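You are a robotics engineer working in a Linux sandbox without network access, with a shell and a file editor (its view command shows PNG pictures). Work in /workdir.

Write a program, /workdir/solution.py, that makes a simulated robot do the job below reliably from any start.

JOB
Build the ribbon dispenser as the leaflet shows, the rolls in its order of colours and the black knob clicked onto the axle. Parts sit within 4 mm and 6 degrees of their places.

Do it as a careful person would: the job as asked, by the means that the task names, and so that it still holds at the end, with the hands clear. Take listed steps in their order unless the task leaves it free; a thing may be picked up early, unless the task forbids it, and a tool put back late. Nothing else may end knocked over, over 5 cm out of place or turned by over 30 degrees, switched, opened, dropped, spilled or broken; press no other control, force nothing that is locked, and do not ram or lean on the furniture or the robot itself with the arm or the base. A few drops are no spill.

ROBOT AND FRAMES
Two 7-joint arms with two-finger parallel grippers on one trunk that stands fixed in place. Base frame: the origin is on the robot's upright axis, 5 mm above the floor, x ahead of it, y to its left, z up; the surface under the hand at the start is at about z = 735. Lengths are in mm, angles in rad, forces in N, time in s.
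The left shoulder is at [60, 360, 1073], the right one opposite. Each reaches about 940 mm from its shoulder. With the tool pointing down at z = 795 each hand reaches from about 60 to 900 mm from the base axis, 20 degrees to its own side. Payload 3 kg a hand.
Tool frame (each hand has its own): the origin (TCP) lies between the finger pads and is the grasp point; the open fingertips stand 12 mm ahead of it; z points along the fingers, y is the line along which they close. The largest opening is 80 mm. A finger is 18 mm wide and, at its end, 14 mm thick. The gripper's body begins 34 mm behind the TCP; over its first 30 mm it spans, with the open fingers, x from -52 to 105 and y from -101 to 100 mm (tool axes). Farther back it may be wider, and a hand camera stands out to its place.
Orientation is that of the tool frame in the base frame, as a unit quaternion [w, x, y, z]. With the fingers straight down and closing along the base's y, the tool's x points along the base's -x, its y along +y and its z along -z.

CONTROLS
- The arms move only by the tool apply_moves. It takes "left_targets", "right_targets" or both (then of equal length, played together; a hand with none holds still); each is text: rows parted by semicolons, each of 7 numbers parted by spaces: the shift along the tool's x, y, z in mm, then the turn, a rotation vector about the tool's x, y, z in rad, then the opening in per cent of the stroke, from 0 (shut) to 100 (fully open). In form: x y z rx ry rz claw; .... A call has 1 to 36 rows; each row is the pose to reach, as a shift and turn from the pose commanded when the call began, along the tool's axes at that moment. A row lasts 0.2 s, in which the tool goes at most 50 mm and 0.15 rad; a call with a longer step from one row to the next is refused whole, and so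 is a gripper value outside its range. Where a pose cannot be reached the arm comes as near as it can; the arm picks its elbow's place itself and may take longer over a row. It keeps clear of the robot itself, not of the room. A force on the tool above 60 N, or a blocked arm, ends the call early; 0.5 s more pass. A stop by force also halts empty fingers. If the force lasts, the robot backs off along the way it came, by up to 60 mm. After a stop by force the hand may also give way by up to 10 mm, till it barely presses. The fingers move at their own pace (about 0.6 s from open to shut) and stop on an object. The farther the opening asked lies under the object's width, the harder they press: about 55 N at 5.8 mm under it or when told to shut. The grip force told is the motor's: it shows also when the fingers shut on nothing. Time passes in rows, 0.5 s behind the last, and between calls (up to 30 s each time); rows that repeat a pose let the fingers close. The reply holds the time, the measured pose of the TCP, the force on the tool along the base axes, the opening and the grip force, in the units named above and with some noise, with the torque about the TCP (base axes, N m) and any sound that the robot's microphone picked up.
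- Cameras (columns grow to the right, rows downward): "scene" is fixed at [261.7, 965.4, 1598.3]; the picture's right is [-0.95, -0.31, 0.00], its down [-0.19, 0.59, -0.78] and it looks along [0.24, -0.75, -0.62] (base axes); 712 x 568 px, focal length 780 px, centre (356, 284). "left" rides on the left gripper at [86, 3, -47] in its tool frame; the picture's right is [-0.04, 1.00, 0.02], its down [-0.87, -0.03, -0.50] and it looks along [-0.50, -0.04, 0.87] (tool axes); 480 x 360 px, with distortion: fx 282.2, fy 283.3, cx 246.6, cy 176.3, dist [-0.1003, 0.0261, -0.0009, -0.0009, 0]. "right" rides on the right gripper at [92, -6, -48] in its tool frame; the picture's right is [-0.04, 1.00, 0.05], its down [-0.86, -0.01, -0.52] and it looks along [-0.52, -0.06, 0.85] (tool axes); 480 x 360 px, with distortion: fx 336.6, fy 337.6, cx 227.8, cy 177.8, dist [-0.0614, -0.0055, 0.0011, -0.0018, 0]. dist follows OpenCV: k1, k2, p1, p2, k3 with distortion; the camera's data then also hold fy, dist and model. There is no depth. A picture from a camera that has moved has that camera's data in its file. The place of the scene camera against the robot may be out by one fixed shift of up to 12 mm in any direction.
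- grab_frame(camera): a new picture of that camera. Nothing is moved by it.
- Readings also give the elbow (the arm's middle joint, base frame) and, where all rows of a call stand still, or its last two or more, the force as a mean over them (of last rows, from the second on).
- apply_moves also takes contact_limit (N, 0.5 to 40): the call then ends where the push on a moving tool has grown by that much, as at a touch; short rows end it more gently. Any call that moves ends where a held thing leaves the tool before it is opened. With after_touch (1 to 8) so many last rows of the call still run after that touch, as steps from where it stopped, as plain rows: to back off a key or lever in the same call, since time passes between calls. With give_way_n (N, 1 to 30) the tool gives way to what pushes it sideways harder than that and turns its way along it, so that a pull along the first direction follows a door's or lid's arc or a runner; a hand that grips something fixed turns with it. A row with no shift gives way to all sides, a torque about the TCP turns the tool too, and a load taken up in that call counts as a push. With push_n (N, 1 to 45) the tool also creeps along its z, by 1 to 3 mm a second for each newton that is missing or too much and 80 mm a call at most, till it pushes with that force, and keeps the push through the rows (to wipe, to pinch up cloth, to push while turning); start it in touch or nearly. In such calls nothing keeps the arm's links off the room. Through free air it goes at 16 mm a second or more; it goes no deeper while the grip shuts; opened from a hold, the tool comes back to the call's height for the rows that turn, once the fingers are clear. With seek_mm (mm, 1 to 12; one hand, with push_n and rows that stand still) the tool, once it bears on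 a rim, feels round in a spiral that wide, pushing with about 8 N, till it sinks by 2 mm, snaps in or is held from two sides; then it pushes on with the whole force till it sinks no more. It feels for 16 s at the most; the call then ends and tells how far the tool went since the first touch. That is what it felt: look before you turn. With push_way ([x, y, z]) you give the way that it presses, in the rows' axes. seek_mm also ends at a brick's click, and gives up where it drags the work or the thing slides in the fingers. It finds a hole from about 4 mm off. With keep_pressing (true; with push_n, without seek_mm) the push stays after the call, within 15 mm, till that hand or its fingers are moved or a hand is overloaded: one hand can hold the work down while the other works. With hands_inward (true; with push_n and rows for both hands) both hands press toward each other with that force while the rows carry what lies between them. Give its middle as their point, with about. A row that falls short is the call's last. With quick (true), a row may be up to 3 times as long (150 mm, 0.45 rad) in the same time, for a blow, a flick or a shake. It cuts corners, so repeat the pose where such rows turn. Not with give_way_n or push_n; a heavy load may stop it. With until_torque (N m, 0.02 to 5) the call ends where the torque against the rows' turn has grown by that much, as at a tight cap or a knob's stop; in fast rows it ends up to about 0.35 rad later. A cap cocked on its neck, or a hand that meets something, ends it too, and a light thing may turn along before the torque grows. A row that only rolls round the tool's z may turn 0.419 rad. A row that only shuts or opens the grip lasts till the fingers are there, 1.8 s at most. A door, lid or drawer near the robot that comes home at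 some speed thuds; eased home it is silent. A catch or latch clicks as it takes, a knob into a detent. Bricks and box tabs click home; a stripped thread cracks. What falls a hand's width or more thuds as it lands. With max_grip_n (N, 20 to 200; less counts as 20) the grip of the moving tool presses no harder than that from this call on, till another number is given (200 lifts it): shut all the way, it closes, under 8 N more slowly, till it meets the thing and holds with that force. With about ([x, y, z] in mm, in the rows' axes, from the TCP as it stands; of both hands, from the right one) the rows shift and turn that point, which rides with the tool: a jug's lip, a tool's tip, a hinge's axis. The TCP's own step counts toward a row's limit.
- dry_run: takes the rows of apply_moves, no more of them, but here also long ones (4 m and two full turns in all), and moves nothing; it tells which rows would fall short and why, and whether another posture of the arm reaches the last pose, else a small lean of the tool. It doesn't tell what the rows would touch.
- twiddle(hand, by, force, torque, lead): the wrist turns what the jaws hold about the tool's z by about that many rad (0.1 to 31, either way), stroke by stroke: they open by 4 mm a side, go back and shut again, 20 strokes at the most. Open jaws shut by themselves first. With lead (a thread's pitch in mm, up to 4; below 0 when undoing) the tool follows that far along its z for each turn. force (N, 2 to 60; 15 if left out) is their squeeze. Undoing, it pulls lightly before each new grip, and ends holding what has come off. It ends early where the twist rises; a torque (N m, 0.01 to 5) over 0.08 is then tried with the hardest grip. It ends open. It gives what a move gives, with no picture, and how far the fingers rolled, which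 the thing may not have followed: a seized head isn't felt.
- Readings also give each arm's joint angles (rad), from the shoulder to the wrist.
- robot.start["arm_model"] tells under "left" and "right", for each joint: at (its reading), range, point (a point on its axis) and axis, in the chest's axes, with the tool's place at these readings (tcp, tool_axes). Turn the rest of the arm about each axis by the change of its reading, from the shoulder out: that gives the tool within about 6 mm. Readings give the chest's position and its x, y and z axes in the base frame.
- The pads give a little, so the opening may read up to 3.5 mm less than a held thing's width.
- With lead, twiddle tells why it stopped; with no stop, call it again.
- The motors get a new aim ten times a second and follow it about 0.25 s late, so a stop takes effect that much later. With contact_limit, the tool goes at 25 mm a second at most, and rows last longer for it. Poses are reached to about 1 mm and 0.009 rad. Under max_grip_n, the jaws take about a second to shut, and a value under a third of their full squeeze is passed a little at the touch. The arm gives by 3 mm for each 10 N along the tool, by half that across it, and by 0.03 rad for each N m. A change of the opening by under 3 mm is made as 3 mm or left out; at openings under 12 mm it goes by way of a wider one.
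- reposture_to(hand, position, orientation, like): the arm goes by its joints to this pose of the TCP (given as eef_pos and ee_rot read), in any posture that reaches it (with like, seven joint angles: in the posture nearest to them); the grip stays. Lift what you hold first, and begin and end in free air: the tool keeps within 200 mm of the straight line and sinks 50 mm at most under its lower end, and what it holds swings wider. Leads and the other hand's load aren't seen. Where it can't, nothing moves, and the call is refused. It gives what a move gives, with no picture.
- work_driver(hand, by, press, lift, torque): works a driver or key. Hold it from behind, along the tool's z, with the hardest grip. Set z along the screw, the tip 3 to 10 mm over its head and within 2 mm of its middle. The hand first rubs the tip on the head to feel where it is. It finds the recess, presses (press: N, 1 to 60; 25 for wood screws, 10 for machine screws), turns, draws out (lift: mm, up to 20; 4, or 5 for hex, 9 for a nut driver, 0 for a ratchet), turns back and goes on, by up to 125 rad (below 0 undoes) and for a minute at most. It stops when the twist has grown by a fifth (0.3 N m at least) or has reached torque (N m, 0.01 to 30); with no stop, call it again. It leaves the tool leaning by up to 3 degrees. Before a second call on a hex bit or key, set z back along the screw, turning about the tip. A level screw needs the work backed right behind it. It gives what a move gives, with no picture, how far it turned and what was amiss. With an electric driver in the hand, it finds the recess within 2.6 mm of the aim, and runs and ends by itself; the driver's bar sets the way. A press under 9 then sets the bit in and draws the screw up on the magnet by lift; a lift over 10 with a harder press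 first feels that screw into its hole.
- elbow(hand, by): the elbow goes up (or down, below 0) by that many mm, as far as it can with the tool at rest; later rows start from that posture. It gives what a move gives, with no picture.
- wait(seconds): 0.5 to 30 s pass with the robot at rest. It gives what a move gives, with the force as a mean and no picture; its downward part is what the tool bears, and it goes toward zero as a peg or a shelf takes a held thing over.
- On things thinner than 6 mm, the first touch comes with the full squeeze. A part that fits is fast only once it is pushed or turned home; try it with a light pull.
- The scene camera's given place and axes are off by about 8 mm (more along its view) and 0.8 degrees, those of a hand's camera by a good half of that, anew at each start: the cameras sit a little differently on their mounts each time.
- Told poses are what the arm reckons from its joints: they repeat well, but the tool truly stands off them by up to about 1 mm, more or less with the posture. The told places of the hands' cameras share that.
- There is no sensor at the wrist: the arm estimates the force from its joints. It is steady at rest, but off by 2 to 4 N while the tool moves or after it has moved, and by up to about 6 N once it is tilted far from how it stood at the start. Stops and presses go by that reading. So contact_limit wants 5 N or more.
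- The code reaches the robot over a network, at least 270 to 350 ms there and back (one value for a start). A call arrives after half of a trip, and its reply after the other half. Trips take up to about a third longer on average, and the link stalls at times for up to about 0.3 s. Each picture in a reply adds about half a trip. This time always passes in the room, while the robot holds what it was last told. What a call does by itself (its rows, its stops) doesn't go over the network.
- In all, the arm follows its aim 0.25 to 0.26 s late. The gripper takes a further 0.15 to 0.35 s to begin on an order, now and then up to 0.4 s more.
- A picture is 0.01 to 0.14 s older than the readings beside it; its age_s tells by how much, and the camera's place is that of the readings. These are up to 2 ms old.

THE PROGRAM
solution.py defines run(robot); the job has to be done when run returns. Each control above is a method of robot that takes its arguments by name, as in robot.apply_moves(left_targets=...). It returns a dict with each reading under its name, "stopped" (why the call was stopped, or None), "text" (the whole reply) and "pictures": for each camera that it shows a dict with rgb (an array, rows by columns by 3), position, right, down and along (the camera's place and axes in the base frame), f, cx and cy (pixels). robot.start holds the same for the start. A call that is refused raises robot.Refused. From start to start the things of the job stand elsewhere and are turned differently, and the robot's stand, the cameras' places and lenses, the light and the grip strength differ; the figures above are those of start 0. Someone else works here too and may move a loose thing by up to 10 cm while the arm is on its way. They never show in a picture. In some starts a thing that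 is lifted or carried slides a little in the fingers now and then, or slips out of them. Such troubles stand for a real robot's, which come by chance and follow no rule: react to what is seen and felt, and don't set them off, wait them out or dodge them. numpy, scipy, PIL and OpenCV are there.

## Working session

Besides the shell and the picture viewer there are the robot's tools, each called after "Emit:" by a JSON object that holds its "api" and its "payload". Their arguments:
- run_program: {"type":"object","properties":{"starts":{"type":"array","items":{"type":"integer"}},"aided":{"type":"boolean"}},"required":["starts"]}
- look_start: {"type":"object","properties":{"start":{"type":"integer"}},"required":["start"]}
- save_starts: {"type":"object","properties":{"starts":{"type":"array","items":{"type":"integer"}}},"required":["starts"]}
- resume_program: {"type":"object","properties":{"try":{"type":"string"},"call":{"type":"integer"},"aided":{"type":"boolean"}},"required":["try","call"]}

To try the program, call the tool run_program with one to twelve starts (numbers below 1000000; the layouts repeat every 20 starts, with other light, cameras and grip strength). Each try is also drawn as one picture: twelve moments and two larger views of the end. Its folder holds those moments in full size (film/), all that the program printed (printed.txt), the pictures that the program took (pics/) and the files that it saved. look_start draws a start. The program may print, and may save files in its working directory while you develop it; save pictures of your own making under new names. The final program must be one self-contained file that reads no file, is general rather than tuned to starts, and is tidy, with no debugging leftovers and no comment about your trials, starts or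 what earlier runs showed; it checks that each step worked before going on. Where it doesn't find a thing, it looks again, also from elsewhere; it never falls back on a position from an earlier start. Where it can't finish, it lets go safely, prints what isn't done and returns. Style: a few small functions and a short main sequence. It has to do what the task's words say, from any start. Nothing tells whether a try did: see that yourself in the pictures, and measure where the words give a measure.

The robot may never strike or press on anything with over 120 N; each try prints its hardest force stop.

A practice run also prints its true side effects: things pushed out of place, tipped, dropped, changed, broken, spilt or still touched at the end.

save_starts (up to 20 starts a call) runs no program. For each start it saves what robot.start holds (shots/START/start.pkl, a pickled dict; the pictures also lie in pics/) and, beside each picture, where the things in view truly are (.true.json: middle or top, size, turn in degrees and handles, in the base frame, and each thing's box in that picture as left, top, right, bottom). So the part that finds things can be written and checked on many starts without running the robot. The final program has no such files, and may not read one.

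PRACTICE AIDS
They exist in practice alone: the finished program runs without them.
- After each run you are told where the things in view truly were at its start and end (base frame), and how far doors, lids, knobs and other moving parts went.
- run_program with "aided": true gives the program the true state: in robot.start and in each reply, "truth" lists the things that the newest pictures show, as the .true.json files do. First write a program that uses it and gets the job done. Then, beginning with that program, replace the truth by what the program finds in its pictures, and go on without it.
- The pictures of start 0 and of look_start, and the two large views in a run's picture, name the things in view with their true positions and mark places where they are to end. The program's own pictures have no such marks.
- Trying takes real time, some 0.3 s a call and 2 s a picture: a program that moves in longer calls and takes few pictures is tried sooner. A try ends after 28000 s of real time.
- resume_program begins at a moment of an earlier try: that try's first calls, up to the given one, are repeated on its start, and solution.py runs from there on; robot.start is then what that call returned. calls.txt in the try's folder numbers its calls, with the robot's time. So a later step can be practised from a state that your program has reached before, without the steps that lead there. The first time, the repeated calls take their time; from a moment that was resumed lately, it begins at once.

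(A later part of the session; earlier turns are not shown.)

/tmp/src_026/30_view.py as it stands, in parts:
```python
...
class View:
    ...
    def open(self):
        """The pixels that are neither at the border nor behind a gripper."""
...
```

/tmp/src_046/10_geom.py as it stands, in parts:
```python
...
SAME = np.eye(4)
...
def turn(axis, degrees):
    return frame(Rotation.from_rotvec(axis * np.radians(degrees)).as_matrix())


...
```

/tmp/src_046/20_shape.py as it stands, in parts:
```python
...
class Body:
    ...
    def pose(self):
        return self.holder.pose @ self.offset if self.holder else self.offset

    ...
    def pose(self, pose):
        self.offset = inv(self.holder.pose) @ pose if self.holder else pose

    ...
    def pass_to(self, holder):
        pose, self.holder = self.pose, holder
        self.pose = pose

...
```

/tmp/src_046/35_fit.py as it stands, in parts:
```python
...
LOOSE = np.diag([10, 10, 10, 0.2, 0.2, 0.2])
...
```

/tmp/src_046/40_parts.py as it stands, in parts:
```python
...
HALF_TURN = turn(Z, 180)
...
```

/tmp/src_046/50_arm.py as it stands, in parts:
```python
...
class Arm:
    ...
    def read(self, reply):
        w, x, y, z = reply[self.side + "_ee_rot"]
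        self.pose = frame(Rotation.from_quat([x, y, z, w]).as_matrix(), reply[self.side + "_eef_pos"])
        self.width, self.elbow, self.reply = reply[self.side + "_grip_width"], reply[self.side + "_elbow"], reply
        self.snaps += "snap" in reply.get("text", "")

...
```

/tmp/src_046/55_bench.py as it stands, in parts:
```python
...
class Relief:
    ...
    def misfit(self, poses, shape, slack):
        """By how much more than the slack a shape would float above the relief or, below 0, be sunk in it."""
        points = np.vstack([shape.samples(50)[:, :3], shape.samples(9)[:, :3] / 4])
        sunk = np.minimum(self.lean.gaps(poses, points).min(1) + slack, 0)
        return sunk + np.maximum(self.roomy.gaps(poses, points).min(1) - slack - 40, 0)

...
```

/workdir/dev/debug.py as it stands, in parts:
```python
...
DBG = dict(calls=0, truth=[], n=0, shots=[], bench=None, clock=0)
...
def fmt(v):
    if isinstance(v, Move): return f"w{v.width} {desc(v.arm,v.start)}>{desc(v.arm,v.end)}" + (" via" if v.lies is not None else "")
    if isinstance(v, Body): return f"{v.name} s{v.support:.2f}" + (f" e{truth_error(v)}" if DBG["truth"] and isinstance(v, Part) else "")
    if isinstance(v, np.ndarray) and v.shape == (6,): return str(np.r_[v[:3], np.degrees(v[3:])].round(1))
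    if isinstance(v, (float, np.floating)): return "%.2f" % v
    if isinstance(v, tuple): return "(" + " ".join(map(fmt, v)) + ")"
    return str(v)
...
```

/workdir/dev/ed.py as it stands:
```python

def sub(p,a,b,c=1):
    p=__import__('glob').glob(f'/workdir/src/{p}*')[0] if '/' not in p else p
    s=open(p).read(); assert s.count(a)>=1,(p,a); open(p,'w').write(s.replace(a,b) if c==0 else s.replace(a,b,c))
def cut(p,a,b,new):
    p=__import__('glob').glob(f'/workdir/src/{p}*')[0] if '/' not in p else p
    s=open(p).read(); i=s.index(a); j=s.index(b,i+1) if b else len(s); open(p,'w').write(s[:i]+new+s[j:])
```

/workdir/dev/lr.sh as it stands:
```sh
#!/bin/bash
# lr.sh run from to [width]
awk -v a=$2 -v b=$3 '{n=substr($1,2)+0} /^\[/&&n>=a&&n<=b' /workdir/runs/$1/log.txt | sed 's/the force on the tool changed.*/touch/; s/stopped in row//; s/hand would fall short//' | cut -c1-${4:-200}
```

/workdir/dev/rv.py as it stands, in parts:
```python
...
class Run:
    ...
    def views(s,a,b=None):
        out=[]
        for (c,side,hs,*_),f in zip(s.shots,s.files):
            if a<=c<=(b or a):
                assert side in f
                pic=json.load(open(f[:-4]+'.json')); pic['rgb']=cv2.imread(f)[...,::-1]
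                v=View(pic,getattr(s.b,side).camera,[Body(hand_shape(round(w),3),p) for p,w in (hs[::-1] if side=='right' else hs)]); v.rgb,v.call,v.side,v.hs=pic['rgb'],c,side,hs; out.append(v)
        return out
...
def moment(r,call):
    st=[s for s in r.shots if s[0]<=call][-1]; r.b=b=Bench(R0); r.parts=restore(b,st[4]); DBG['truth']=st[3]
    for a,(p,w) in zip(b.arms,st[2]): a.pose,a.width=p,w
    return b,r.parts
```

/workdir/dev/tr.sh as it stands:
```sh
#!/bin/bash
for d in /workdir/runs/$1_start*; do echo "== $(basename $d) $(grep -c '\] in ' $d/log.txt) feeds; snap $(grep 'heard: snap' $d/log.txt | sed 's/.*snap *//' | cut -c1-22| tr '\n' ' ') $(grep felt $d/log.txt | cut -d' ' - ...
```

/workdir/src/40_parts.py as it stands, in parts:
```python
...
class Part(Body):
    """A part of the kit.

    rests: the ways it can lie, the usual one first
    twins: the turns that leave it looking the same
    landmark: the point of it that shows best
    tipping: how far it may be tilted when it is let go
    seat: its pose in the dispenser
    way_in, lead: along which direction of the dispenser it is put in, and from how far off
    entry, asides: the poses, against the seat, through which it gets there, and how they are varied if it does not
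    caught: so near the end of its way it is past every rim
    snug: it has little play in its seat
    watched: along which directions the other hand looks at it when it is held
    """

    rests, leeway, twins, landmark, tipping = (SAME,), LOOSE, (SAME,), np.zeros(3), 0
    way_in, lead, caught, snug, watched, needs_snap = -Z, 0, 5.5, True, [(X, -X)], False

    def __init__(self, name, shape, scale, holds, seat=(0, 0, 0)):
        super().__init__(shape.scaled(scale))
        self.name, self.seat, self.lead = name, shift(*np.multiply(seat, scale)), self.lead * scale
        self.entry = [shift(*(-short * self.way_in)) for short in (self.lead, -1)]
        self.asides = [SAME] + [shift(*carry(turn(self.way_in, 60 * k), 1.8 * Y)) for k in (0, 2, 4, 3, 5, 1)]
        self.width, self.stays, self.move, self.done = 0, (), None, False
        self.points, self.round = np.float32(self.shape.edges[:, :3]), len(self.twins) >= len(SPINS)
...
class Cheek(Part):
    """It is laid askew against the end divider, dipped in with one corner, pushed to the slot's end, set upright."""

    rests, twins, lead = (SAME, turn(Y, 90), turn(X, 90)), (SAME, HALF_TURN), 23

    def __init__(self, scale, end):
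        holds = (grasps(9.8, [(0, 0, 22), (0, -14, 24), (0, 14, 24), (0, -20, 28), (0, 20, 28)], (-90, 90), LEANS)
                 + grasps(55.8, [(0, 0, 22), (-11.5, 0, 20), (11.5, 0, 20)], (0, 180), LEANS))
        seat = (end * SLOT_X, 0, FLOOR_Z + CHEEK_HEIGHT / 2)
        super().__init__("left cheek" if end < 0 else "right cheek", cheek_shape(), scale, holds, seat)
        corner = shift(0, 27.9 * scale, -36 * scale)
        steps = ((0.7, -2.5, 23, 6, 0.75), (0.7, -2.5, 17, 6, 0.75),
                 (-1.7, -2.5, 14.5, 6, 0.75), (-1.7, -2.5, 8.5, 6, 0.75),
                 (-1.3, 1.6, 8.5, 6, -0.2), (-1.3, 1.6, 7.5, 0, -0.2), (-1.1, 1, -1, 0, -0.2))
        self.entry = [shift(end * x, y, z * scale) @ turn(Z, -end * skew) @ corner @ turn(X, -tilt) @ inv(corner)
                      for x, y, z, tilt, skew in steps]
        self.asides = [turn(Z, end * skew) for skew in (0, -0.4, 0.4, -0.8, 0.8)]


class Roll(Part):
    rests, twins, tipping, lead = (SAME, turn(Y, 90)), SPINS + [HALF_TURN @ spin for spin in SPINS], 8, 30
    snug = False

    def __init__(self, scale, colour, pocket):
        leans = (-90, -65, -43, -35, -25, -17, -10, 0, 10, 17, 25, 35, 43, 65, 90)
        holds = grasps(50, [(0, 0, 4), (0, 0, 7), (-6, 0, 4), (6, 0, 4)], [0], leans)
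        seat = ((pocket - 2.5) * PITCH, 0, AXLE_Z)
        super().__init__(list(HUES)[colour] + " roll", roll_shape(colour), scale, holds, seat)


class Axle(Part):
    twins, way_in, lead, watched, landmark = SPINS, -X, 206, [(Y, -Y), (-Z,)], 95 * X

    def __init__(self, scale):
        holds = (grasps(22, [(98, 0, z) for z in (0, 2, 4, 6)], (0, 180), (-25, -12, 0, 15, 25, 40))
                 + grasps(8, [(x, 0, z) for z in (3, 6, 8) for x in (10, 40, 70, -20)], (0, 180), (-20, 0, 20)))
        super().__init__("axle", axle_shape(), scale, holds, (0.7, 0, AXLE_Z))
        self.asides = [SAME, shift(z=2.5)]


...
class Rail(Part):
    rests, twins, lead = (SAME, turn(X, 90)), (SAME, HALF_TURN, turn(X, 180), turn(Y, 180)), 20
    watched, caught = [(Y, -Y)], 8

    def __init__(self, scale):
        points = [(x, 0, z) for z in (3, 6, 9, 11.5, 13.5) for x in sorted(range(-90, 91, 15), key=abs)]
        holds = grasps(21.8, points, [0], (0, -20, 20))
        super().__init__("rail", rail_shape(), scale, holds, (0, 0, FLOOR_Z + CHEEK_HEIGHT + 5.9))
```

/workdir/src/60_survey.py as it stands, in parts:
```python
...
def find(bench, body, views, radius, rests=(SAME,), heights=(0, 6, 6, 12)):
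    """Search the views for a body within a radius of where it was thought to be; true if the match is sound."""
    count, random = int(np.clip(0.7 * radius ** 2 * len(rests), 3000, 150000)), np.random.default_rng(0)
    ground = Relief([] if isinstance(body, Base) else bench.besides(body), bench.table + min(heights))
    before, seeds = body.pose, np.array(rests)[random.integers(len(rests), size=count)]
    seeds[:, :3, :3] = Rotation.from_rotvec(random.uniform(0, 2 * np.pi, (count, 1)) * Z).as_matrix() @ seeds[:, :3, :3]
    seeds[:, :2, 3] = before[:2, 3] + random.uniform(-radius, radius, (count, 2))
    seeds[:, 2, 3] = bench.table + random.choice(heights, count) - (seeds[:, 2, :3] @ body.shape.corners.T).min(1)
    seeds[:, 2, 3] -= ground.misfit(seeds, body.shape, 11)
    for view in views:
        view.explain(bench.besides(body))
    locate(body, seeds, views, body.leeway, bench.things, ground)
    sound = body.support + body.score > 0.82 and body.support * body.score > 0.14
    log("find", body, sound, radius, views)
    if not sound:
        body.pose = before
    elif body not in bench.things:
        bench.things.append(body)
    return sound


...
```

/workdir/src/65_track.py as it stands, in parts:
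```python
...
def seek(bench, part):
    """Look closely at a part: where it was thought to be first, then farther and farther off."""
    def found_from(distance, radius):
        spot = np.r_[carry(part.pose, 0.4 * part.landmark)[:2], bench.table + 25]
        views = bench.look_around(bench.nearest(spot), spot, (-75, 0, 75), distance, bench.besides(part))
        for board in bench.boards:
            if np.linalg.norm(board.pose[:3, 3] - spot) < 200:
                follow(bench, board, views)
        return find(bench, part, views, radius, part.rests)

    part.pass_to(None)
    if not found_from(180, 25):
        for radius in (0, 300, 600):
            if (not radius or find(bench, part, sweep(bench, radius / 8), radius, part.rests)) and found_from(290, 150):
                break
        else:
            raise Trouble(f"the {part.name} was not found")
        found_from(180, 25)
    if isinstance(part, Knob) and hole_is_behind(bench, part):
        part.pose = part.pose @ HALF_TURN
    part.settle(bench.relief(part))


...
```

```bash
cd /workdir; cp -r src /tmp/src_047; dev/tr.sh 047 170; grep -h "after feel" runs/047*/log.txt
```

```text
== 047_start148 14 feeds; snap l[-8.5  25.9   0.6  -0  felt 0.89
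[569 1144s] TROUBLE the axle did not go in
== 047_start160 12 feeds; snap l[ 0.3  16.6  -0.3   0  felt 1.92
[362 750s] TROUBLE the red roll was not found
[688 1412s] TROUBLE the fingers did not close on the knob
[813 1659s]    move: {} the right forearm leant on something, up to 47 N | stops so far: 1 | stopped in row 2 (right hand): the arm was blocked; =measured r[-1.1   2.5   
[813 1659s] TROUBLE the right arm fell short (stopped in row 2 (right hand): the arm was blocked; the commanded pose is now the measured one)
[814 1660s]    move: {} the right forearm leant on something, up to 25 N | stops so far: 1 l[-0.9   0.1   1.4   0.06 -0.12 -0.01][ 410.  364. 1100.]
[815 1661s]    move: {} the right forearm leant on something, up to 5 N | stops so far: 1 l[-1.    0.1   1.4   0.05 -0.14 -0.01][ 410.  364. 1100.]
[816 1663s]    move: {} the right forearm leant on something, up to 6 N | stops so far: 1 r[-1.6   1.3   0.9  -0.21 -0.19 -0.07][ 429. -422.  827.]
[817 1665s]    move: {'hand': 'right', 'by': 60} right hand out of reach, approached as far as the arm can: row 1 | the right forearm leant on something, up to 4 N | stop
[836 1667s] TROUBLE the right arm found no place to look from
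== 047_start161 13 feeds; snap l[ 1.2  22.1  -0.4   0  felt 0.66
[162 350s]    move: {} heard: thud | stopped in row 5 (right hand): the held thing left the tool; =measured r[-0.7   0.4  -0.4   0.02 -0.08  0.29][ 699. -255.  932.]
[162 350s] TROUBLE the right arm fell short (stopped in row 5 (right hand): the held thing left the tool; the commanded pose is now the measured one)
[213 449s] TROUBLE the left cheek is not where it was seen
[281 566s] TROUBLE no way was found to take the left cheek
[322 644s] TROUBLE no way was found to take the left cheek
[390 760s] TROUBLE no way was found to take the left cheek
[460 918s] TROUBLE the left cheek is not home
== 047_start162 12 feeds; snap l[-1.7  20.8   0.7  -0  felt -0.57
[712 1350s] TROUBLE no way was found to take the rail
[741 1402s] nudge rail s0.99 e[ 0.9 -0.2  0. ] [ 585.86 -151.15  770.49] [ 585.86 -116.15  770.49]
== 047_start164 12 feeds; snap l[-1.6   9.1   0.6  -0  felt 0.08
== 047_start165 12 feeds; snap l[-2.4  31.8  -0.9  -0  felt 1.38
[84 153s] after feel base s0.86
[83 155s] after feel base s0.94
[81 147s] after feel base s0.95
[156 223s] after feel base s0.92
[81 152s] after feel base s0.94
[83 154s] after feel base s0.95
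```

```bash
cd /workdir && dev/lr.sh 047_start160 660 900 260
```

```text
[663 1362s]    follow base s0.87 e[ 0.6 -0.8  0. ] 0.77 [ 0.7  0.1 -0.   0.  -0.  -0. ]
[663 1362s] check axle s0.58 e[-0.1 -0.1  0.6] 0.87 [ 0.  -0.  -0.1  0.   0.3 -0.1] [0.93, 0.65, 0.7, 0.43, 0.51, 0.5]
[666 1372s] checkpoint
[677 1385s]    follow board s0.98 0.88 [ 0.  0. -0. -0. -0. -0.]
[677 1385s] find knob s0.94 e[-0.1  0.2  1.4] True 25 0.52 [ 583.9 -368.8  749.4] [ 0.   -0.02 -1.  ]
[681 1395s]    hole -1.00 -1.00 1.00
[681 1395s] plan knob w20 r(586,-372,756 y-231 l-25 d514 r96)>r(515,-97,753 y-210 l48 d423 r35) via
[684 1403s]    follow knob s0.84 e[-0.2  0.4  1.4] 0.74 [-0.   0.1 -0.1 -2.8  0.   0. ]
[684 1403s] pick knob s0.84 e[-0.2  0.4  1.4] (0.17 0.00)
[688 1412s] TROUBLE the fingers did not close on the knob
[703 1434s] find base s0.87 e[ 0.5 -0.4 -0.1] True 25 0.33 [621.9 -10.1 735.1] [-0.09 -1.    0.  ]
[713 1453s]    follow board s0.98 0.88 [-0.1 -0.1 -0.  -0.  -0.  -0. ]
[713 1453s] find knob s0.93 e[-0.5 -0.2  1. ] True 25 0.68 [ 581.5 -426.2  749. ] [ 0.01 -0.03 -1.  ]
[717 1464s]    hole -1.00 -1.00 0.97
[722 1476s] checkpoint
[722 1476s] plan knob w20 r(581,-430,756 y84 l-25 d464 r65)>r(515,-97,753 y-210 l48 d423 r35) via
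[726 1486s]    follow knob s0.88 e[-0.5 -0.3  1.2] 0.76 [ 0.   0.  -0.1 -1.9  0.  -0. ]
[726 1486s] pick knob s0.88 e[-0.5 -0.3  1.2] (0.10 0.00)
[735 1503s] grip knob s0.88 e[-0.8  1.2  0.2] 19.50
[749 1531s] find knob s0.85 e[ 0.2  0.1 -0.5] True 25 0.61 [517.2 -98.9 744.5] [ 0.87 -0.49  0.  ]
[752 1537s]    hole 1.00 0.71 0.01
[752 1537s] plan knob w20 l(514,-97,750 y-29 l-25 d509 r70)>l(631,88,773 y-95 l-25 d534 r-45)
[758 1552s]    follow knob s0.89 e[0.1 0.3 0.3] 0.79 [-0.2  0.1  0.  -0.   0.   0.7]
[758 1552s] pick knob s0.89 e[0.1 0.3 0.3] (0.21 0.09)
[766 1568s] grip knob s0.89 e[0.9 2.2 1. ] 19.50
[772 1579s]    follow base s0.85 e[ 0.7 -0.1  0.1] 0.72 [ 0.5  0.2 -0.  -0.  -0.   0. ]
[772 1579s] sight base s0.85 e[ 0.7 -0.1  0.1] [-0.3  0.1 -0.   0.  -0.   0.1]
[772 1579s] grip knob s0.89 e[0.7 1.2 0.2] 19.50
[776 1593s] backed [0.74 0.51 0.33]
[777 1594s]    at [-20.6   0.3   0.6   0.1   0.3   0. ]
[780 1596s]    follow base s0.83 e[-0.  -0.7  0.1] 0 [-47.3   0.7   0.    0.    0.    0.2]
[780 1596s] in [-2.4  0.9  0.   0.   0.3  0.3] base s0.83 e[-0.  -0.7  0.1]
[781 1600s]    squeeze 1.50 [1.1, 11.9, -0.7] [-3.2, -8.1, 0.3] [-2.2  0.8  0.1  0.1  0.4  0.3] 0
[782 1601s]    squeeze 3.00 [0.3, 14.9, -0.9] [-2.8, -11.4, -0.3] [-2.2  1.2  0.2 -0.1  0.5  0.3] 0
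[783 1602s]    move: {} heard: snap l[ 0.3  16.6  -0.3   0.09  0.07 -0.06][633.  88. 774.] r[ -2.3  -12.2    0.3   -0.24  -0.2    0.06][ 613. -122.  773.]
[783 1602s]    squeeze 4.50 [0.3, 16.6, -0.3] [-2.3, -12.2, 0.3] [-2.1  1.3  0.5 -0.   0.6  0.4] 1
[784 1604s]    squeeze 0 [0.7, 7.6, -2.1] [-2.7, -4.3, -0.3] [-2.1  0.6  0.5  0.1  0.4  0.3] 1
[795 1625s]    follow base s0.85 e[0.9 0.9 0.1] 0.74 [-0.7 -0.2 -0.  -0.  -0.   0.2]
[795 1625s] check knob s0.19 e[ 0.6 -0.1 -0.3] 0.85 [-0.3  0.1 -0.1 -0.  -0.   0. ] [0.98, 0.87, 0.86, 0.44, 0.23, 0.22, 0.1]
[798 1634s] checkpoint
[809 1647s]    follow board s0.91 0.81 [ 0.1 -0.3 -0.   0.  -0.   0.1]
[809 1647s] find rail s0.99 e[-0.6  0.1  1.2] True 25 0.75 [ 444.4 -379.9  750.2] [0.28 0.96 0.  ]
[809 1647s] plan rail w20 r(429,-419,760 y73 l-19 d265 r70)>r(619,-50,826 y85 l-20 d520 r26)
[811 1656s]    ELBOW apply_moves 136.31 [94.0, -528.1, 1350.9] [429.0, -418.7, 864.6] [1.267, -0.508, -1.515]
[812 1656s]    follow rail s0.97 e[-0.5 -0.4  1.4] 0.87 [-0.5 -0.2 -0.1 -0.   0.  -0. ]
[812 1656s] pick rail s0.97 e[-0.5 -0.4  1.4] (0.49 0.04)
[813 1659s]    ELBOW apply_moves 94.08 [129.0, -571.9, 1311.9] [428.9, -419.3, 828.8] [1.518, -0.656, -1.805]
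[813 1659s]    move: {} the right forearm leant on something, up to 47 N | stops so far: 1 |  2 (right hand): the arm was blocked; =measured r[-1.1   2.5   0.5  -0.29 -0.06 -0.06][ 429. -419.  829.]
[813 1659s] TROUBLE the right arm fell short ( 2 (right hand): the arm was blocked; the commanded pose is now the measured one)
[814 1660s]    ELBOW apply_moves 95.02 [129.9, -571.0, 1311.9] [428.9, -422.0, 827.1] [1.522, -0.651, -1.815]
[814 1660s]    move: {} the right forearm leant on something, up to 25 N | stops so far: 1 l[-0.9   0.1   1.4   0.06 -0.12 -0.01][ 410.  364. 1100.]
[815 1661s]    ELBOW apply_moves 95.02 [129.9, -571.0, 1311.9] [429.0, -421.9, 827.1] [1.522, -0.651, -1.815]
[815 1661s]    move: {} the right forearm leant on something, up to 5 N | stops so far: 1 l[-1.    0.1   1.4   0.05 -0.14 -0.01][ 410.  364. 1100.]
[816 1663s]    ELBOW apply_moves 95.02 [129.9, -571.0, 1311.9] [428.9, -421.8, 827.2] [1.522, -0.651, -1.815]
[816 1663s]    move: {} the right forearm leant on something, up to 6 N | stops so far: 1 r[-1.6   1.3   0.9  -0.21 -0.19 -0.07][ 429. -422.  827.]
[817 1665s]    move: {'hand': 'right', 'by': 60} right hand out of reach, approached as far as the arm can: row 1 | the right forearm leant on something, up to 4 N | stops so far: 1
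[819 1667s]    dry: right : row 2, 3, 4, 5 (row 2: joint 1, 3 at its end (1 is at the shoulder); short by 14.0 mm and 0.052 rad; another posture of the arm reaches the last pose)
[820 1667s]    dry: right : row 4, 5, 6, 7 (row 4: joint 1, 7 at its end (1 is at the shoulder); short by 139.0 mm and 0.541 rad; another posture of the arm reaches the last pose)
[821 1667s]    dry: right : row 4, 5, 6, 7 (row 4: joint 6, 7 at its end (1 is at the shoulder); short by 47.0 mm and 0.192 rad; another posture of the arm reaches the last pose)
[822 1667s]    dry: right : row 2, 3, 4, 5 (row 2: joint 1, 3 at its end (1 is at the shoulder); short by 16.0 mm and 0.07 rad; another posture of the arm reaches the last pose)
[823 1667s]    dry: right : row 4, 5, 6, 7 (row 4: joint 1, 3, 7 at its end (1 is at the shoulder); short by 144.0 mm and 0.663 rad; another posture of the arm reaches the last pose)
[824 1667s]    dry: right : row 4, 5, 6, 7 (row 4: joint 6, 7 at its end (1 is at the shoulder); short by 57.0 mm and 0.262 rad; another posture of the arm reaches the last pose)
[825 1667s]    dry: right : row 2, 3, 4, 5 (row 2: joint 1, 3 at its end (1 is at the shoulder); short by 14.0 mm and 0.035 rad; another posture of the arm reaches the last pose)
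[826 1667s]    dry: right : row 4, 5, 6, 7 (row 4: joint 1, 5, 7 at its end (1 is at the shoulder); short by 135.0 mm and 0.471 rad; another posture of the arm reaches the last pose)
[827 1667s]    dry: right : row 4, 5, 6, 7 (row 4: joint 6, 7 at its end (1 is at the shoulder); short by 35.0 mm and 0.122 rad; another posture of the arm reaches the last pose)
[828 1667s]    dry: right : row 2, 3, 4, 5 (row 2: joint 1, 3, 7 at its end (1 is at the shoulder); short by 11.0 mm and 0.07 rad; another posture of the arm reaches the last pose)
[829 1667s]    dry: right : row 3, 4, 5, 6, 7 (row 3: joint 1, 3, 7 at its end (1 is at the shoulder); short by 7.0 mm and 0.035 rad; another posture of the arm reaches the last pose)
[830 1667s]    dry: right : row 4, 5, 6, 7 (row 4: joint 6, 7 at its end (1 is at the shoulder); short by 69.0 mm and 0.367 rad; another posture of the arm reaches the last pose)
[831 1667s]    dry: right : row 2, 3, 4, 5 (row 2: joint 1, 3 at its end (1 is at the shoulder); short by 14.0 mm and 0.052 rad; another posture of the arm reaches the last pose)
[832 1667s]    dry: right : row 4, 5, 6, 7 (row 4: joint 1, 7 at its end (1 is at the shoulder); short by 139.0 mm and 0.541 rad; another posture of the arm reaches the last pose)
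[833 1667s]    dry: right : row 4, 5, 6, 7 (row 4: joint 6, 7 at its end (1 is at the shoulder); short by 51.0 mm and 0.209 rad; another posture of the arm reaches the last pose)
[834 1667s]    dry: right : row 2, 3, 4 (row 2: joint 1, 3 at its end (1 is at the shoulder); short by 91.0 mm and 0.244 rad; another posture of the arm reaches the last pose)
[835 1667s]    dry: right : row 3, 4, 5, 6 (row 3: joint 1, 5 at its end (1 is at the shoulder); short by 68.0 mm and 0.192 rad; another posture of the arm reaches the last pose)
[836 1667s]    dry: right : row 4, 5, 6 (row 4: joint 6, 7 at its end (1 is at the shoulder); short by 161.0 mm and 0.489 rad; another posture of the arm reaches the last pose)
[836 1667s] TROUBLE the right arm found no place to look from
[854 1697s] find base s0.84 e[ 0.4  0.2 -0.1] True 25 0.36 [621.8  -9.5 735.2] [-0.09 -1.   -0.  ]
[855 1703s]    ELBOW apply_moves 135.23 [250.1, -536.0, 1271.9] [581.7, -205.4, 1009.1] [2.07, -0.899, -1.531]
[856 1705s]    ELBOW apply_moves 121.52 [213.0, -548.1, 1292.1] [570.9, -248.6, 1040.0] [1.909, -0.841, -1.438]
[857 1707s]    ELBOW apply_moves 110.24 [178.9, -557.9, 1303.9] [561.1, -290.4, 1069.8] [1.759, -0.813, -1.344]
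[858 1708s]    ELBOW apply_moves 103.00 [148.0, -563.8, 1312.9] [550.3, -333.2, 1101.2] [1.614, -0.794, -1.258]
[859 1709s]    ELBOW apply_moves 103.70 [148.0, -563.1, 1313.1] [550.5, -333.3, 1100.8] [1.618, -0.792, -1.26]
[895 1761s]    follow board s0.90 0.80 [ 0.   0.1 -0.   0.  -0.  -0. ]
[895 1761s] find rail s0.99 e[-0.5  0.1  1. ] True 25 0.75 [ 444.5 -379.9  750. ] [0.28 0.96 0.  ]
[899 1774s] checkpoint
[899 1774s] plan rail w20 r(425,-432,760 y73 l-0 d262 r36)>r(617,-65,826 y85 l-0 d544 r12)
```

```bash
cd /workdir && dev/lr.sh 047_start161 135 530 200 | grep -v "follow b"
```

```text
[140 305s] find base s0.93 e[-0.  -0.4  0.6] True 25 0.67 [620.5 -40.4 731.6] [-0. -1. -0.]
[143 317s] checkpoint
[152 328s] find left cheek s0.91 e[-0.   0.1 -0.1] True 25 0.57 [ 713.  -306.9  770.7] [-0.44  0.9  -0.  ]
[152 328s] plan left cheek w52 r(713,-307,791 y-244 l0 d572 r66)>r(620,40,794 y90 l-0 d605 r9)
[155 337s]    follow left cheek s0.96 e[-0.1  0.3 -0.1] 0.86 [ 0.2 -0.1  0.   0.   0.  -0.2]
[155 337s] pick left cheek s0.96 e[-0.1  0.3 -0.1] (0.23 0.19)
[162 350s]    move: {} heard: thud |  5 (right hand): the held thing left the tool; =measured r[-0.7   0.4  -0.4   0.02 -0.08  0.29][ 699. -255.  932.]
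[162 350s] TROUBLE the right arm fell short ( 5 (right hand): the held thing left the tool; the commanded pose is now the measured one)
[176 371s] find base s0.94 e[-0.  -0.3  0.5] True 25 0.67 [620.5 -40.3 731.5] [-0. -1. -0.]
[186 390s] find left cheek s0.59 e[ -5.3  34.5 -26.2] False 25 0.19 [ 722.  -296.8  740.8] [-0.03  0.07 -1.  ]
[196 410s] find left cheek s0.51 e[-0.9  0.3 11.5] True 150 0.33 [ 728.8 -324.2  777.9] [ 0.06 -0.09 -0.99]
[206 430s] find left cheek s0.39 e[-10.   12.8   3.4] False 25 0.29 [ 724.5 -320.4  772. ] [ 0.3  -0.19 -0.94]
[209 442s] checkpoint
[209 442s] plan left cheek w52 r(737,-340,793 y-243 l-39 d665 r87)>r(620,29,793 y-90 l45 d549 r-133)
[213 449s]    follow left cheek s0.13 e[-1.4  2.  13.5] 0 [  2.4 -28.5  26.1  11.2  -0.2  -1.2]
[213 449s] pick left cheek s0.13 e[-0.9  0.3 13.5] (0.00 0.00)
[213 449s] TROUBLE the left cheek is not where it was seen
[227 470s] find base s0.94 e[ 0.1 -0.3  0.5] True 25 0.67 [620.6 -40.3 731.5] [-0. -1. -0.]
[262 529s] find left cheek s0.45 e[ -8.3   9.2 -23.2] False 25 0.19 [ 721.6 -315.1  743.8] [ 0.02  0.01 -1.  ]
[272 547s] find left cheek s0.50 e[  5.1  -7.6 -13.4] True 150 0.33 [ 734.8 -332.1  752.8] [ 0.16 -0.09 -0.98]
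[281 566s] find left cheek s0.43 e[ -4.6   0.  -18.7] False 25 0.33 [ 729.2 -333.7  749.4] [ 0.17 -0.16 -0.97]
[281 566s] TROUBLE no way was found to take the left cheek
[294 589s] find base s0.95 e[ 0.  -0.3  0.5] True 25 0.67 [620.6 -40.3 731.5] [ 0. -1.  0.]
[303 606s] find left cheek s0.44 e[ -5.6  -0.3 -19.6] False 25 0.33 [ 728.2 -334.1  748.4] [ 0.17 -0.14 -0.98]
[313 625s] find left cheek s0.54 e[  4.8  -7.8 -15. ] True 150 0.34 [ 734.4 -332.2  751.6] [ 0.03 -0.08 -1.  ]
[322 644s] find left cheek s0.47 e[  3.6  -8.  -14.8] False 25 0.26 [ 733.4 -332.4  751.6] [ 0.05 -0.1  -0.99]
[322 644s] TROUBLE no way was found to take the left cheek
[335 667s] find base s0.94 e[ 0.  -0.4  0.6] True 25 0.67 [620.5 -40.4 731.6] [-0. -1. -0.]
[370 722s] find left cheek s0.50 e[ -1.3   2.2 -13.3] False 25 0.28 [ 732.9 -331.3  755. ] [ 0.11 -0.22 -0.97]
[380 740s] find left cheek s0.53 e[  4.5  -7.5 -15.5] True 150 0.32 [ 734.2 -331.9  751.1] [ 0.04 -0.07 -1.  ]
[390 760s] find left cheek s0.44 e[ -1.7   0.8 -17.8] False 25 0.28 [ 732.7 -332.7  749.9] [-0.09 -0.18 -0.98]
[390 760s] TROUBLE no way was found to take the left cheek
[403 783s] find base s0.94 e[-0.1 -0.5  0.6] True 25 0.67 [620.4 -40.5 731.6] [ 0. -1. -0.]
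[412 800s] find left cheek s0.51 e[ -0.5   1.2 -17.7] True 25 0.33 [ 733.8 -332.4  750.2] [ 0.05 -0.16 -0.99]
[415 813s] checkpoint
[415 813s] plan left cheek w52 r(725,-314,758 y-244 l39 d570 r38)>r(761,-134,747 y-240 l30 d652 r36) via
[419 827s]    follow left cheek s0.46 e[  0.2   3.5 -17.7] 0 [ 1.4 -3.  -8.7  0.2 -0.   0. ]
[419 827s] pick left cheek s0.46 e[  0.2   3.5 -17.7] (1.78 4.38)
[427 842s]    follow left cheek s0.06 e[ -0.6   6.4 -16.4] 0 [-6.1 -0.   5.4 -0.1 29.7 -0. ]
[427 842s] grip left cheek s0.06 e[ -0.6   6.4 -16.4] [-0. -0.  0.  0. -0. -0.] 1 52.60
[430 848s]    follow left cheek s0.29 e[ -1.4   5.4 -17.6] 0.54 [ 11.5   0.1   7.8   0.1 -20.8   0.1]
[432 855s] grip2 left cheek s0.29 e[ -4.9  12.1 -27.3] [ 12.7   0.9   7.4   0.2 -20.9   0.2]
[432 855s] plan left cheek w53 r(761,-133,861 y-240 l30 d636 r35)>r(620,23,792 y90 l-39 d548 r43)
[435 860s]    follow left cheek s0.16 e[ 0.9 30.2  2.7] 0 [ 39.2  -0.1  -5.2  -0.1 -39.6   0.2]
[435 860s] grip left cheek s0.16 e[ 0.9 30.2  2.7] [ 0. -0. -0.  0.  0.  0.] 1 52.40
[438 867s]    follow left cheek s0.46 e[ 0.9 29.1  2.9] 0 [ 40.3   0.1  -2.8   0.2 -33.7  -0.2]
[440 875s] grip2 left cheek s0.46 e[ 0.8 29.3  2.9] [-0.1 -0.1  0.2  0.1 -0.  -0.1]
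[445 883s] sight base s0.95 e[-0.3 -0.   0.6] [-0.4 -0.2  0.   0.  -0.  -0.1]
[445 883s]    follow left cheek s0.41 e[ 1.  29.3  2.7] 0.38 [34.1 -0.1  5.9  0.2 11.2 -0.1]
[445 883s] grip left cheek s0.41 e[ 1.  29.3  2.7] [ 0.1  0.1  0.1  0.1 -0.  -0. ] 2 52.40
[446 890s]    at [-1.1  1.4 24.1 -6.   0.2  0.6]
[450 897s] in [ 2.3  1.2  0.5 -0.2 -0.3 -0.2] base s0.80 e[-0.3  0.   0.6]
[460 918s] check left cheek s0.21 e[12.3 23.7 15. ] 0.78 [-0.  -0.1  0.  -0.  -0.  -0. ] [0.26, 0.22, 0.23, 0.21, 0.18, 0.17, 0.12]
[460 918s] TROUBLE the left cheek is not home
[475 943s] find base s0.77 e[ 0.1 -0.2  0.3] True 25 0.47 [620.6 -40.2 731.3] [-0. -1. -0.]
[507 998s] check left cheek s0.22 e[12.6 23.3 15. ] 0.78 [ 0.2 -0.   0.  -0.1 -0.  -0.1] [0.29, 0.22, 0.22, 0.21, 0.21, 0.19, 0.13]
[516 1014s] find left cheek s0.86 e[-0.5  0.1  0.4] True 25 0.60 [607.5  22.2 764. ] [ 0.22 -0.08 -0.97]
[525 1031s] find left cheek s0.86 e[-0.4 -0.   0.4] True 25 0.57 [607.6  22.1 764. ] [ 0.22 -0.08 -0.97]
[528 1040s] checkpoint
[528 1040s] plan left cheek w52 l(605,4,776 y-89 l40 d639 r12)>l(609,200,789 y0 l-45 d414 r92) via
```

```bash
cd /workdir && cat dev/debug.py | head -120; sed -n 805,816p runs/047_start160/calls.txt | cut -c1-300
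```

```text
# ================= development hooks
import pickle, time, os, sys, json
np.set_printoptions(precision=2, suppress=True, linewidth=250)
DBG = dict(calls=0, truth=[], n=0, shots=[], bench=None, clock=0)
def desc(a, T):
    yaw = heading(T[:3, 1]) - 90; l = turn(Z, -yaw) @ T
    return f"{a.side[0]}({T[0,3]:.0f},{T[1,3]:.0f},{T[2,3]:.0f} y{yaw:.0f} l{np.degrees(np.arctan2(l[2,0],-l[0,0])):.0f} d{np.linalg.norm(a.wrist(T)[0]-a.shoulder):.0f} r{a.wrist(T)[2]:.0f})"
def fmt(v):
    if isinstance(v, Move): return f"w{v.width} {desc(v.arm,v.start)}>{desc(v.arm,v.end)}" + (" via" if v.lies is not None else "")
    if isinstance(v, Body): return f"{v.name} s{v.support:.2f}" + (f" e{truth_error(v)}" if DBG["truth"] and isinstance(v, Part) else "")
    if isinstance(v, np.ndarray) and v.shape == (6,): return str(np.r_[v[:3], np.degrees(v[3:])].round(1))
    if isinstance(v, (float, np.floating)): return "%.2f" % v
    if isinstance(v, tuple): return "(" + " ".join(map(fmt, v)) + ")"
    return str(v)
def log(*a):
    if isinstance(a[-1], list) and isinstance(a[-1][0], View):
        b, views, a = a[1], a[-1], a[:-1]
        if a[0] == "find": a += (b.score, b.pose[:3, 3].round(1), b.pose[:3, 0])
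        if a[0] != "find" or not a[2] or a[3] not in (230, 300): overlay(a[0] + " " + b.name, [b], [v for v in views if v.shows(b.pose[:3, 3])] or views, DBG["bench"].things)
    with open("log.txt", "a") as f: f.write(f"[{DBG['calls']} {DBG['clock']:.0f}s] " + " ".join(map(fmt, a)) + "\n")
class Spy:
    def __init__(self, robot): self.r = robot; self.start = robot.start; self.Refused = robot.Refused
    def __getattr__(self, name):
        f = getattr(self.r, name)
        def call(**k):
            DBG["calls"] += 1
            try: r = f(**k)
            except self.Refused as e: log("   REFUSED", name, str(e)[:150]); raise
            DBG["clock"] = r.get("clock", DBG["clock"])
            if name == "grab_frame":
                DBG["truth"] = r.get("truth", []); b = DBG["bench"]
                DBG["shots"].append((DBG["calls"], k["camera"], [(a.pose, a.width) for a in b.arms], DBG["truth"], state(b) if hasattr(b, "parts") else None))
            elif name == "dry_run":
                if "every row" not in r["text"]: log("   dry:", r["text"][:260].replace("\n", " "))
            else:
                if DBG["bench"].right.room(r.get("right_elbow", [0, 0, 0])) < 160: log("   ELBOW", name, DBG["bench"].right.room(r["right_elbow"]), r["right_elbow"], r["right_eef_pos"], r["right_joint angles"][:3])
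                extra = [l for l in r["text"].split("\n") if not l.startswith(("left_", "right_", "clock", "chest", "left joints", "right joints"))]
                if r["stopped"] or "reach" in r["text"] or any(w in r["text"].lower() for w in ("leant", "click", "thud", "heard", "microphone")) or "push_n" in k: log("   move:", {x: y for x, y in k.items() if "targets" not in x and x != "push_way"}, " | ".join(extra).replace("the commanded pose now lies on the row's line, as far along as the tool got", "").replace("the force on the tool changed by as much as was asked", "touch").replace("the commanded pose is now the measured one", "=measured")[:420], *[s[0] + str(np.r_[r[s + "_wrist_force"], r[s + "_ft_torque"]]) + str(np.round(r[s + "_eef_pos"])) for s in ("left", "right") if s + "_targets" in k or "push_n" in k])
            return r
        return call
_init = Bench.__init__
def _binit(self, robot): _init(self, Spy(robot)); DBG["bench"] = self
Bench.__init__ = _binit
def truth_error(p):
    ts = [t for t in DBG["truth"] if p.name.split()[-1] in t["name"]]
    c = p.corners; own = (p.shape.corners.max(0) + p.shape.corners.min(0)) / 2
    return min((carry(p.pose, own) - t["centre"] for t in ts), key=np.linalg.norm).round(1) if ts else None
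def overlay(tag, bodies, views, others):
    ims = []
    for v in views[:4]:
        im = cv2.resize(np.uint8(np.clip(v.image[..., ::-1] * 190, 0, 255)), None, fx=1.6, fy=1.6, interpolation=cv2.INTER_CUBIC)
        for b in bodies:
            P, _, m, w = sight(b, v, {*bodies, *others} - {b}, 2)
            if len(P):
                for p, e, w1 in zip(v.project(P), m, w): cv2.circle(im, tuple((((p + .5) * 1.6 - .5) * 8).astype(int)), 5, (255, 0, 0) if w1 < .3 else (0, 255, 0) if abs(e) < .8 else (0, 0, 255), -1, cv2.LINE_AA, 3)
        ims.append(im[::-1, ::-1])
    if len(ims) == 3: ims.append(ims[0] * 0)
    DBG["n"] += 1
    if ims: cv2.imwrite(f"f{DBG['calls']:03d}_{tag.replace(' ','_')}.jpg", np.vstack([np.hstack(ims[i:i + 2]) for i in range(0, len(ims), 2)]), [cv2.IMWRITE_JPEG_QUALITY, 80])
_follow = follow
def follow(bench, body, views):
    r = _follow(bench, body, views)
    if isinstance(body, Part): overlay("follow " + body.name, [body], views, bench.things)
    return r
_survey = survey
def survey(bench):
    bench.parts = _survey(bench); return bench.parts
def state(bench):
    parts = bench.parts
    def who(h): return None if h is None else bench.boards.index(h) if h in bench.boards else getattr(h, "side", "base")
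    return dict(table=bench.table, scale=parts[0].lead / type(parts[0]).lead, order=[list(HUES).index(p.name.split()[0]) for p in parts[2:8]], rev=True, walls=[a.wall for a in bench.arms],
              flags=[(p.done, p.needs_snap) for p in [bench.base, *parts]], known=[p in bench.things for p in parts],
              arms=[(a.aim, a.opening, a.camera.error, np.median(a.camera.greys, axis=0), a.camera.mount) for a in bench.arms],
              things=[(t.offset, who(t.holder), getattr(t, "width", 0)) for t in [bench.base, bench.leaflet, *bench.boards, *parts]])
def checkpoint(bench):
    bench.robot.wait(seconds=0.5)
    DBG.setdefault("ck", {})[DBG["calls"]] = state(bench); log("checkpoint")

def restore(bench, st):
    s = st["scale"]; bench.table = st["table"]
    for a, (aim, op, err, grey, mount) in zip(bench.arms, st["arms"]): a.aim, a.opening, a.camera.error, a.camera.greys, a.camera.mount = aim, op, err, [grey] * 20, mount
    bench.base, bench.leaflet, bench.boards = Base(s), Fixture("leaflet", leaflet_shape(), X), [Fixture("board", roll_board_shape().scaled(s), X), Fixture("board", parts_board_shape().scaled(s), X)]
    bench.scale = s
    parts = [Cheek(s, -1), Cheek(s, 1), *[Roll(s, c, 5 - i if st.get("rev") else i) for i, c in enumerate(st["order"])], Axle(s), Knob(s), Rail(s)]
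    bench.things = [bench.base, bench.leaflet, *bench.boards, *parts]
    for t, (off, who, w) in zip(bench.things, st["things"]): t.offset, t.holder, t.width = off, bench.boards[who] if isinstance(who, int) else who and getattr(bench, who), w
    for p, f in zip([bench.base, *parts], st.get("flags", ())): p.done, p.needs_snap = f
    for a, o in zip(bench.arms, st.get("walls", ())): a.wall = o
    for p, k in zip(parts, st.get("known", ())):
        if not k: bench.things.remove(p)
    return parts

_run0 = run
def run(robot):
    try: _run0(robot)
    except Exception:
        import traceback; log("CRASH", traceback.format_exc()[-700:]); print("CRASH", traceback.format_exc()[-200:])
    pickle.dump((DBG.get("ck"), DBG["shots"]), open("ck.pkl", "wb")); log("cpu", time.process_time())
805 1642.2 s grab_frame
806 1642.7 s dry_run
807 1646.0 s apply_moves
808 1647.0 s apply_moves
809 1647.3 s grab_frame
810 1653.7 s dry_run
811 1656.1 s apply_moves
812 1656.4 s grab_frame
813 1658.8 s apply_moves
814 1660.1 s apply_moves
815 1661.1 s apply_moves
816 1662.7 s apply_moves
```

```bash
cd /workdir && cat > /tmp/c1.py <<'E'
exec(open('/workdir/dev/rv.py').read())
r=Run('047_start161'); b,parts=moment(r,206); p=parts[0]
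vs=r.views(177,206); print([(v.call,v.side) for v in vs])
print([t for t in DBG['truth'] if 'cheek' in str(t)])
ims=[np.uint8(255*(cv2.resize(v.rgb[::-1,::-1,::-1],None,fx=1,fy=1)/255.)**.8) for v in vs[3:9]]
cv2.imwrite('/tmp/a.png',np.vstack([np.hstack(ims[:3]),np.hstack(ims[3:6])]))
E
python3 /tmp/c1.py
```

```text
[(180, 'right'), (183, 'right'), (186, 'right'), (190, 'right'), (193, 'right'), (196, 'right'), (200, 'right'), (203, 'right'), (206, 'right')]
[{'name': 'wooden cheek', 'centre': [732.0, -329.0, 767.0], 'size': [9.0, 53.0, 78.0], 'yaw': 116.0, 'tilt': 47, 'foot_top_z': [737.0, 798.0]}, {'name': 'wooden cheek', 'centre': [750.0, -356.0, 776.0], 'size': [9.0, 53.0, 78.0], 'yaw': 116.0, 'tilt': 4, 'foot_top_z': [737.0, 816.0]}]
```

View /tmp/a.png

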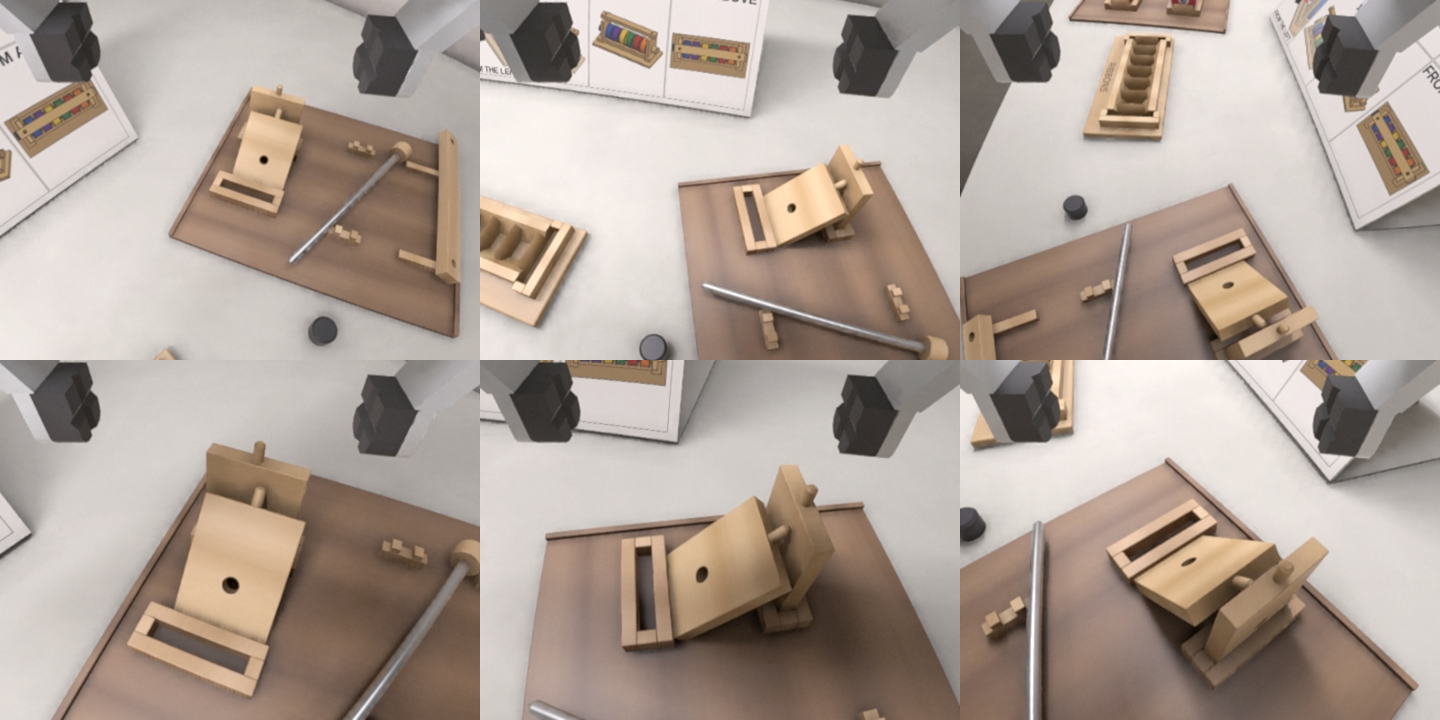

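```bash
cd /workdir && python3 - <<'E'
exec(open('/workdir/dev/ed.py').read())
sub('60','''    seeds[:, 2, 3] -= ground.misfit(seeds, body.shape, 11)
''','''    seeds[:, 2, 3] -= ground.misfit(seeds, body.shape, 11)
    seeds[0] = before
''')
sub('40','''    rests: the ways it can lie, the usual one first
''','''    rests: the ways it can lie, the usual one first
    leanings: the ways it may be propped against something after a fall
''')
sub('40','''    rests, leeway, twins, landmark, tipping = (SAME,), LOOSE, (SAME,), np.zeros(3), 0
''','''    rests, leanings, leeway, twins, landmark, tipping = (SAME,), (), LOOSE, (SAME,), np.zeros(3), 0
''')
sub('40','''(SAME, HALF_TURN), 23
''','''(SAME, HALF_TURN), 23
    leanings = [turn(Y, tilt) @ turn(X, spin) for tilt in (25, 45, 65) for spin in (0, 90, 180, 270)]
''')
sub('40','''    snug = False
''','''    leanings, snug = (turn(Y, 30), turn(Y, 60)), False
''')
sub('40','''[(Y, -Y), (-Z,)], 95 * X
''','''[(Y, -Y), (-Z,)], 95 * X
    leanings = turn(Y, 20), turn(Y, -20)
''')
sub('40','''    watched, caught = [(Y, -Y)], 8
''','''    leanings, watched, caught = [turn(Y, 20) @ rest for rest in rests], [(Y, -Y)], 8
''')
sub('65','''        return find(bench, part, views, radius, part.rests)

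    part.pass_to(None)
''','''        return find(bench, part, views, radius, postures)

    postures = (*part.rests * 3, *part.leanings)
    part.pass_to(None)
''')
sub('65','''radius, part.rests)) and''','''radius, postures)) and''')
E
cat > /tmp/c2.py <<'E'
exec(open('/workdir/dev/rv.py').read())
def log(*a):
    if a[0]=='find': print('  ',*map(fmt,a[:-1]),fmt(a[1].score),a[1].pose[:3,0].round(2))
r=Run('047_start161')
for a,c,rad in ((177,186,25),(187,196,150),(197,206,25),(253,262,25),(263,272,150),(404,412,25)):
    b,parts=moment(r,c); p=parts[0]; vs=r.views(a,c); t=time.time()
    find(b,p,vs,rad,(*p.rests*3,*p.leanings)); print(c,len(vs),round(time.time()-t,1))
E
python3 /tmp/c2.py
```

```text
   find left cheek s0.46 e[-9.1 16.7 -5.3] False 25 0.20 [ 0.29 -0.64 -0.72]
186 3 2.7
   find left cheek s0.91 e[-0.3  0.8 -0.6] True 150 0.58 [ 0.31 -0.61 -0.73]
196 3 5.9
   find left cheek s0.96 e[-0.8  0.9  0.6] True 25 0.64 [ 0.3  -0.62 -0.73]
206 3 2.8
   find left cheek s0.97 e[-0.9  0.9  0.5] True 25 0.65 [ 0.3  -0.62 -0.73]
262 3 2.8
   find left cheek s0.96 e[-0.7  0.8 -0.1] True 150 0.63 [ 0.31 -0.61 -0.73]
272 3 5.9
   find left cheek s0.90 e[-0.7  0.9  0.6] True 25 0.62 [ 0.3  -0.62 -0.73]
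412 3 2.8
```

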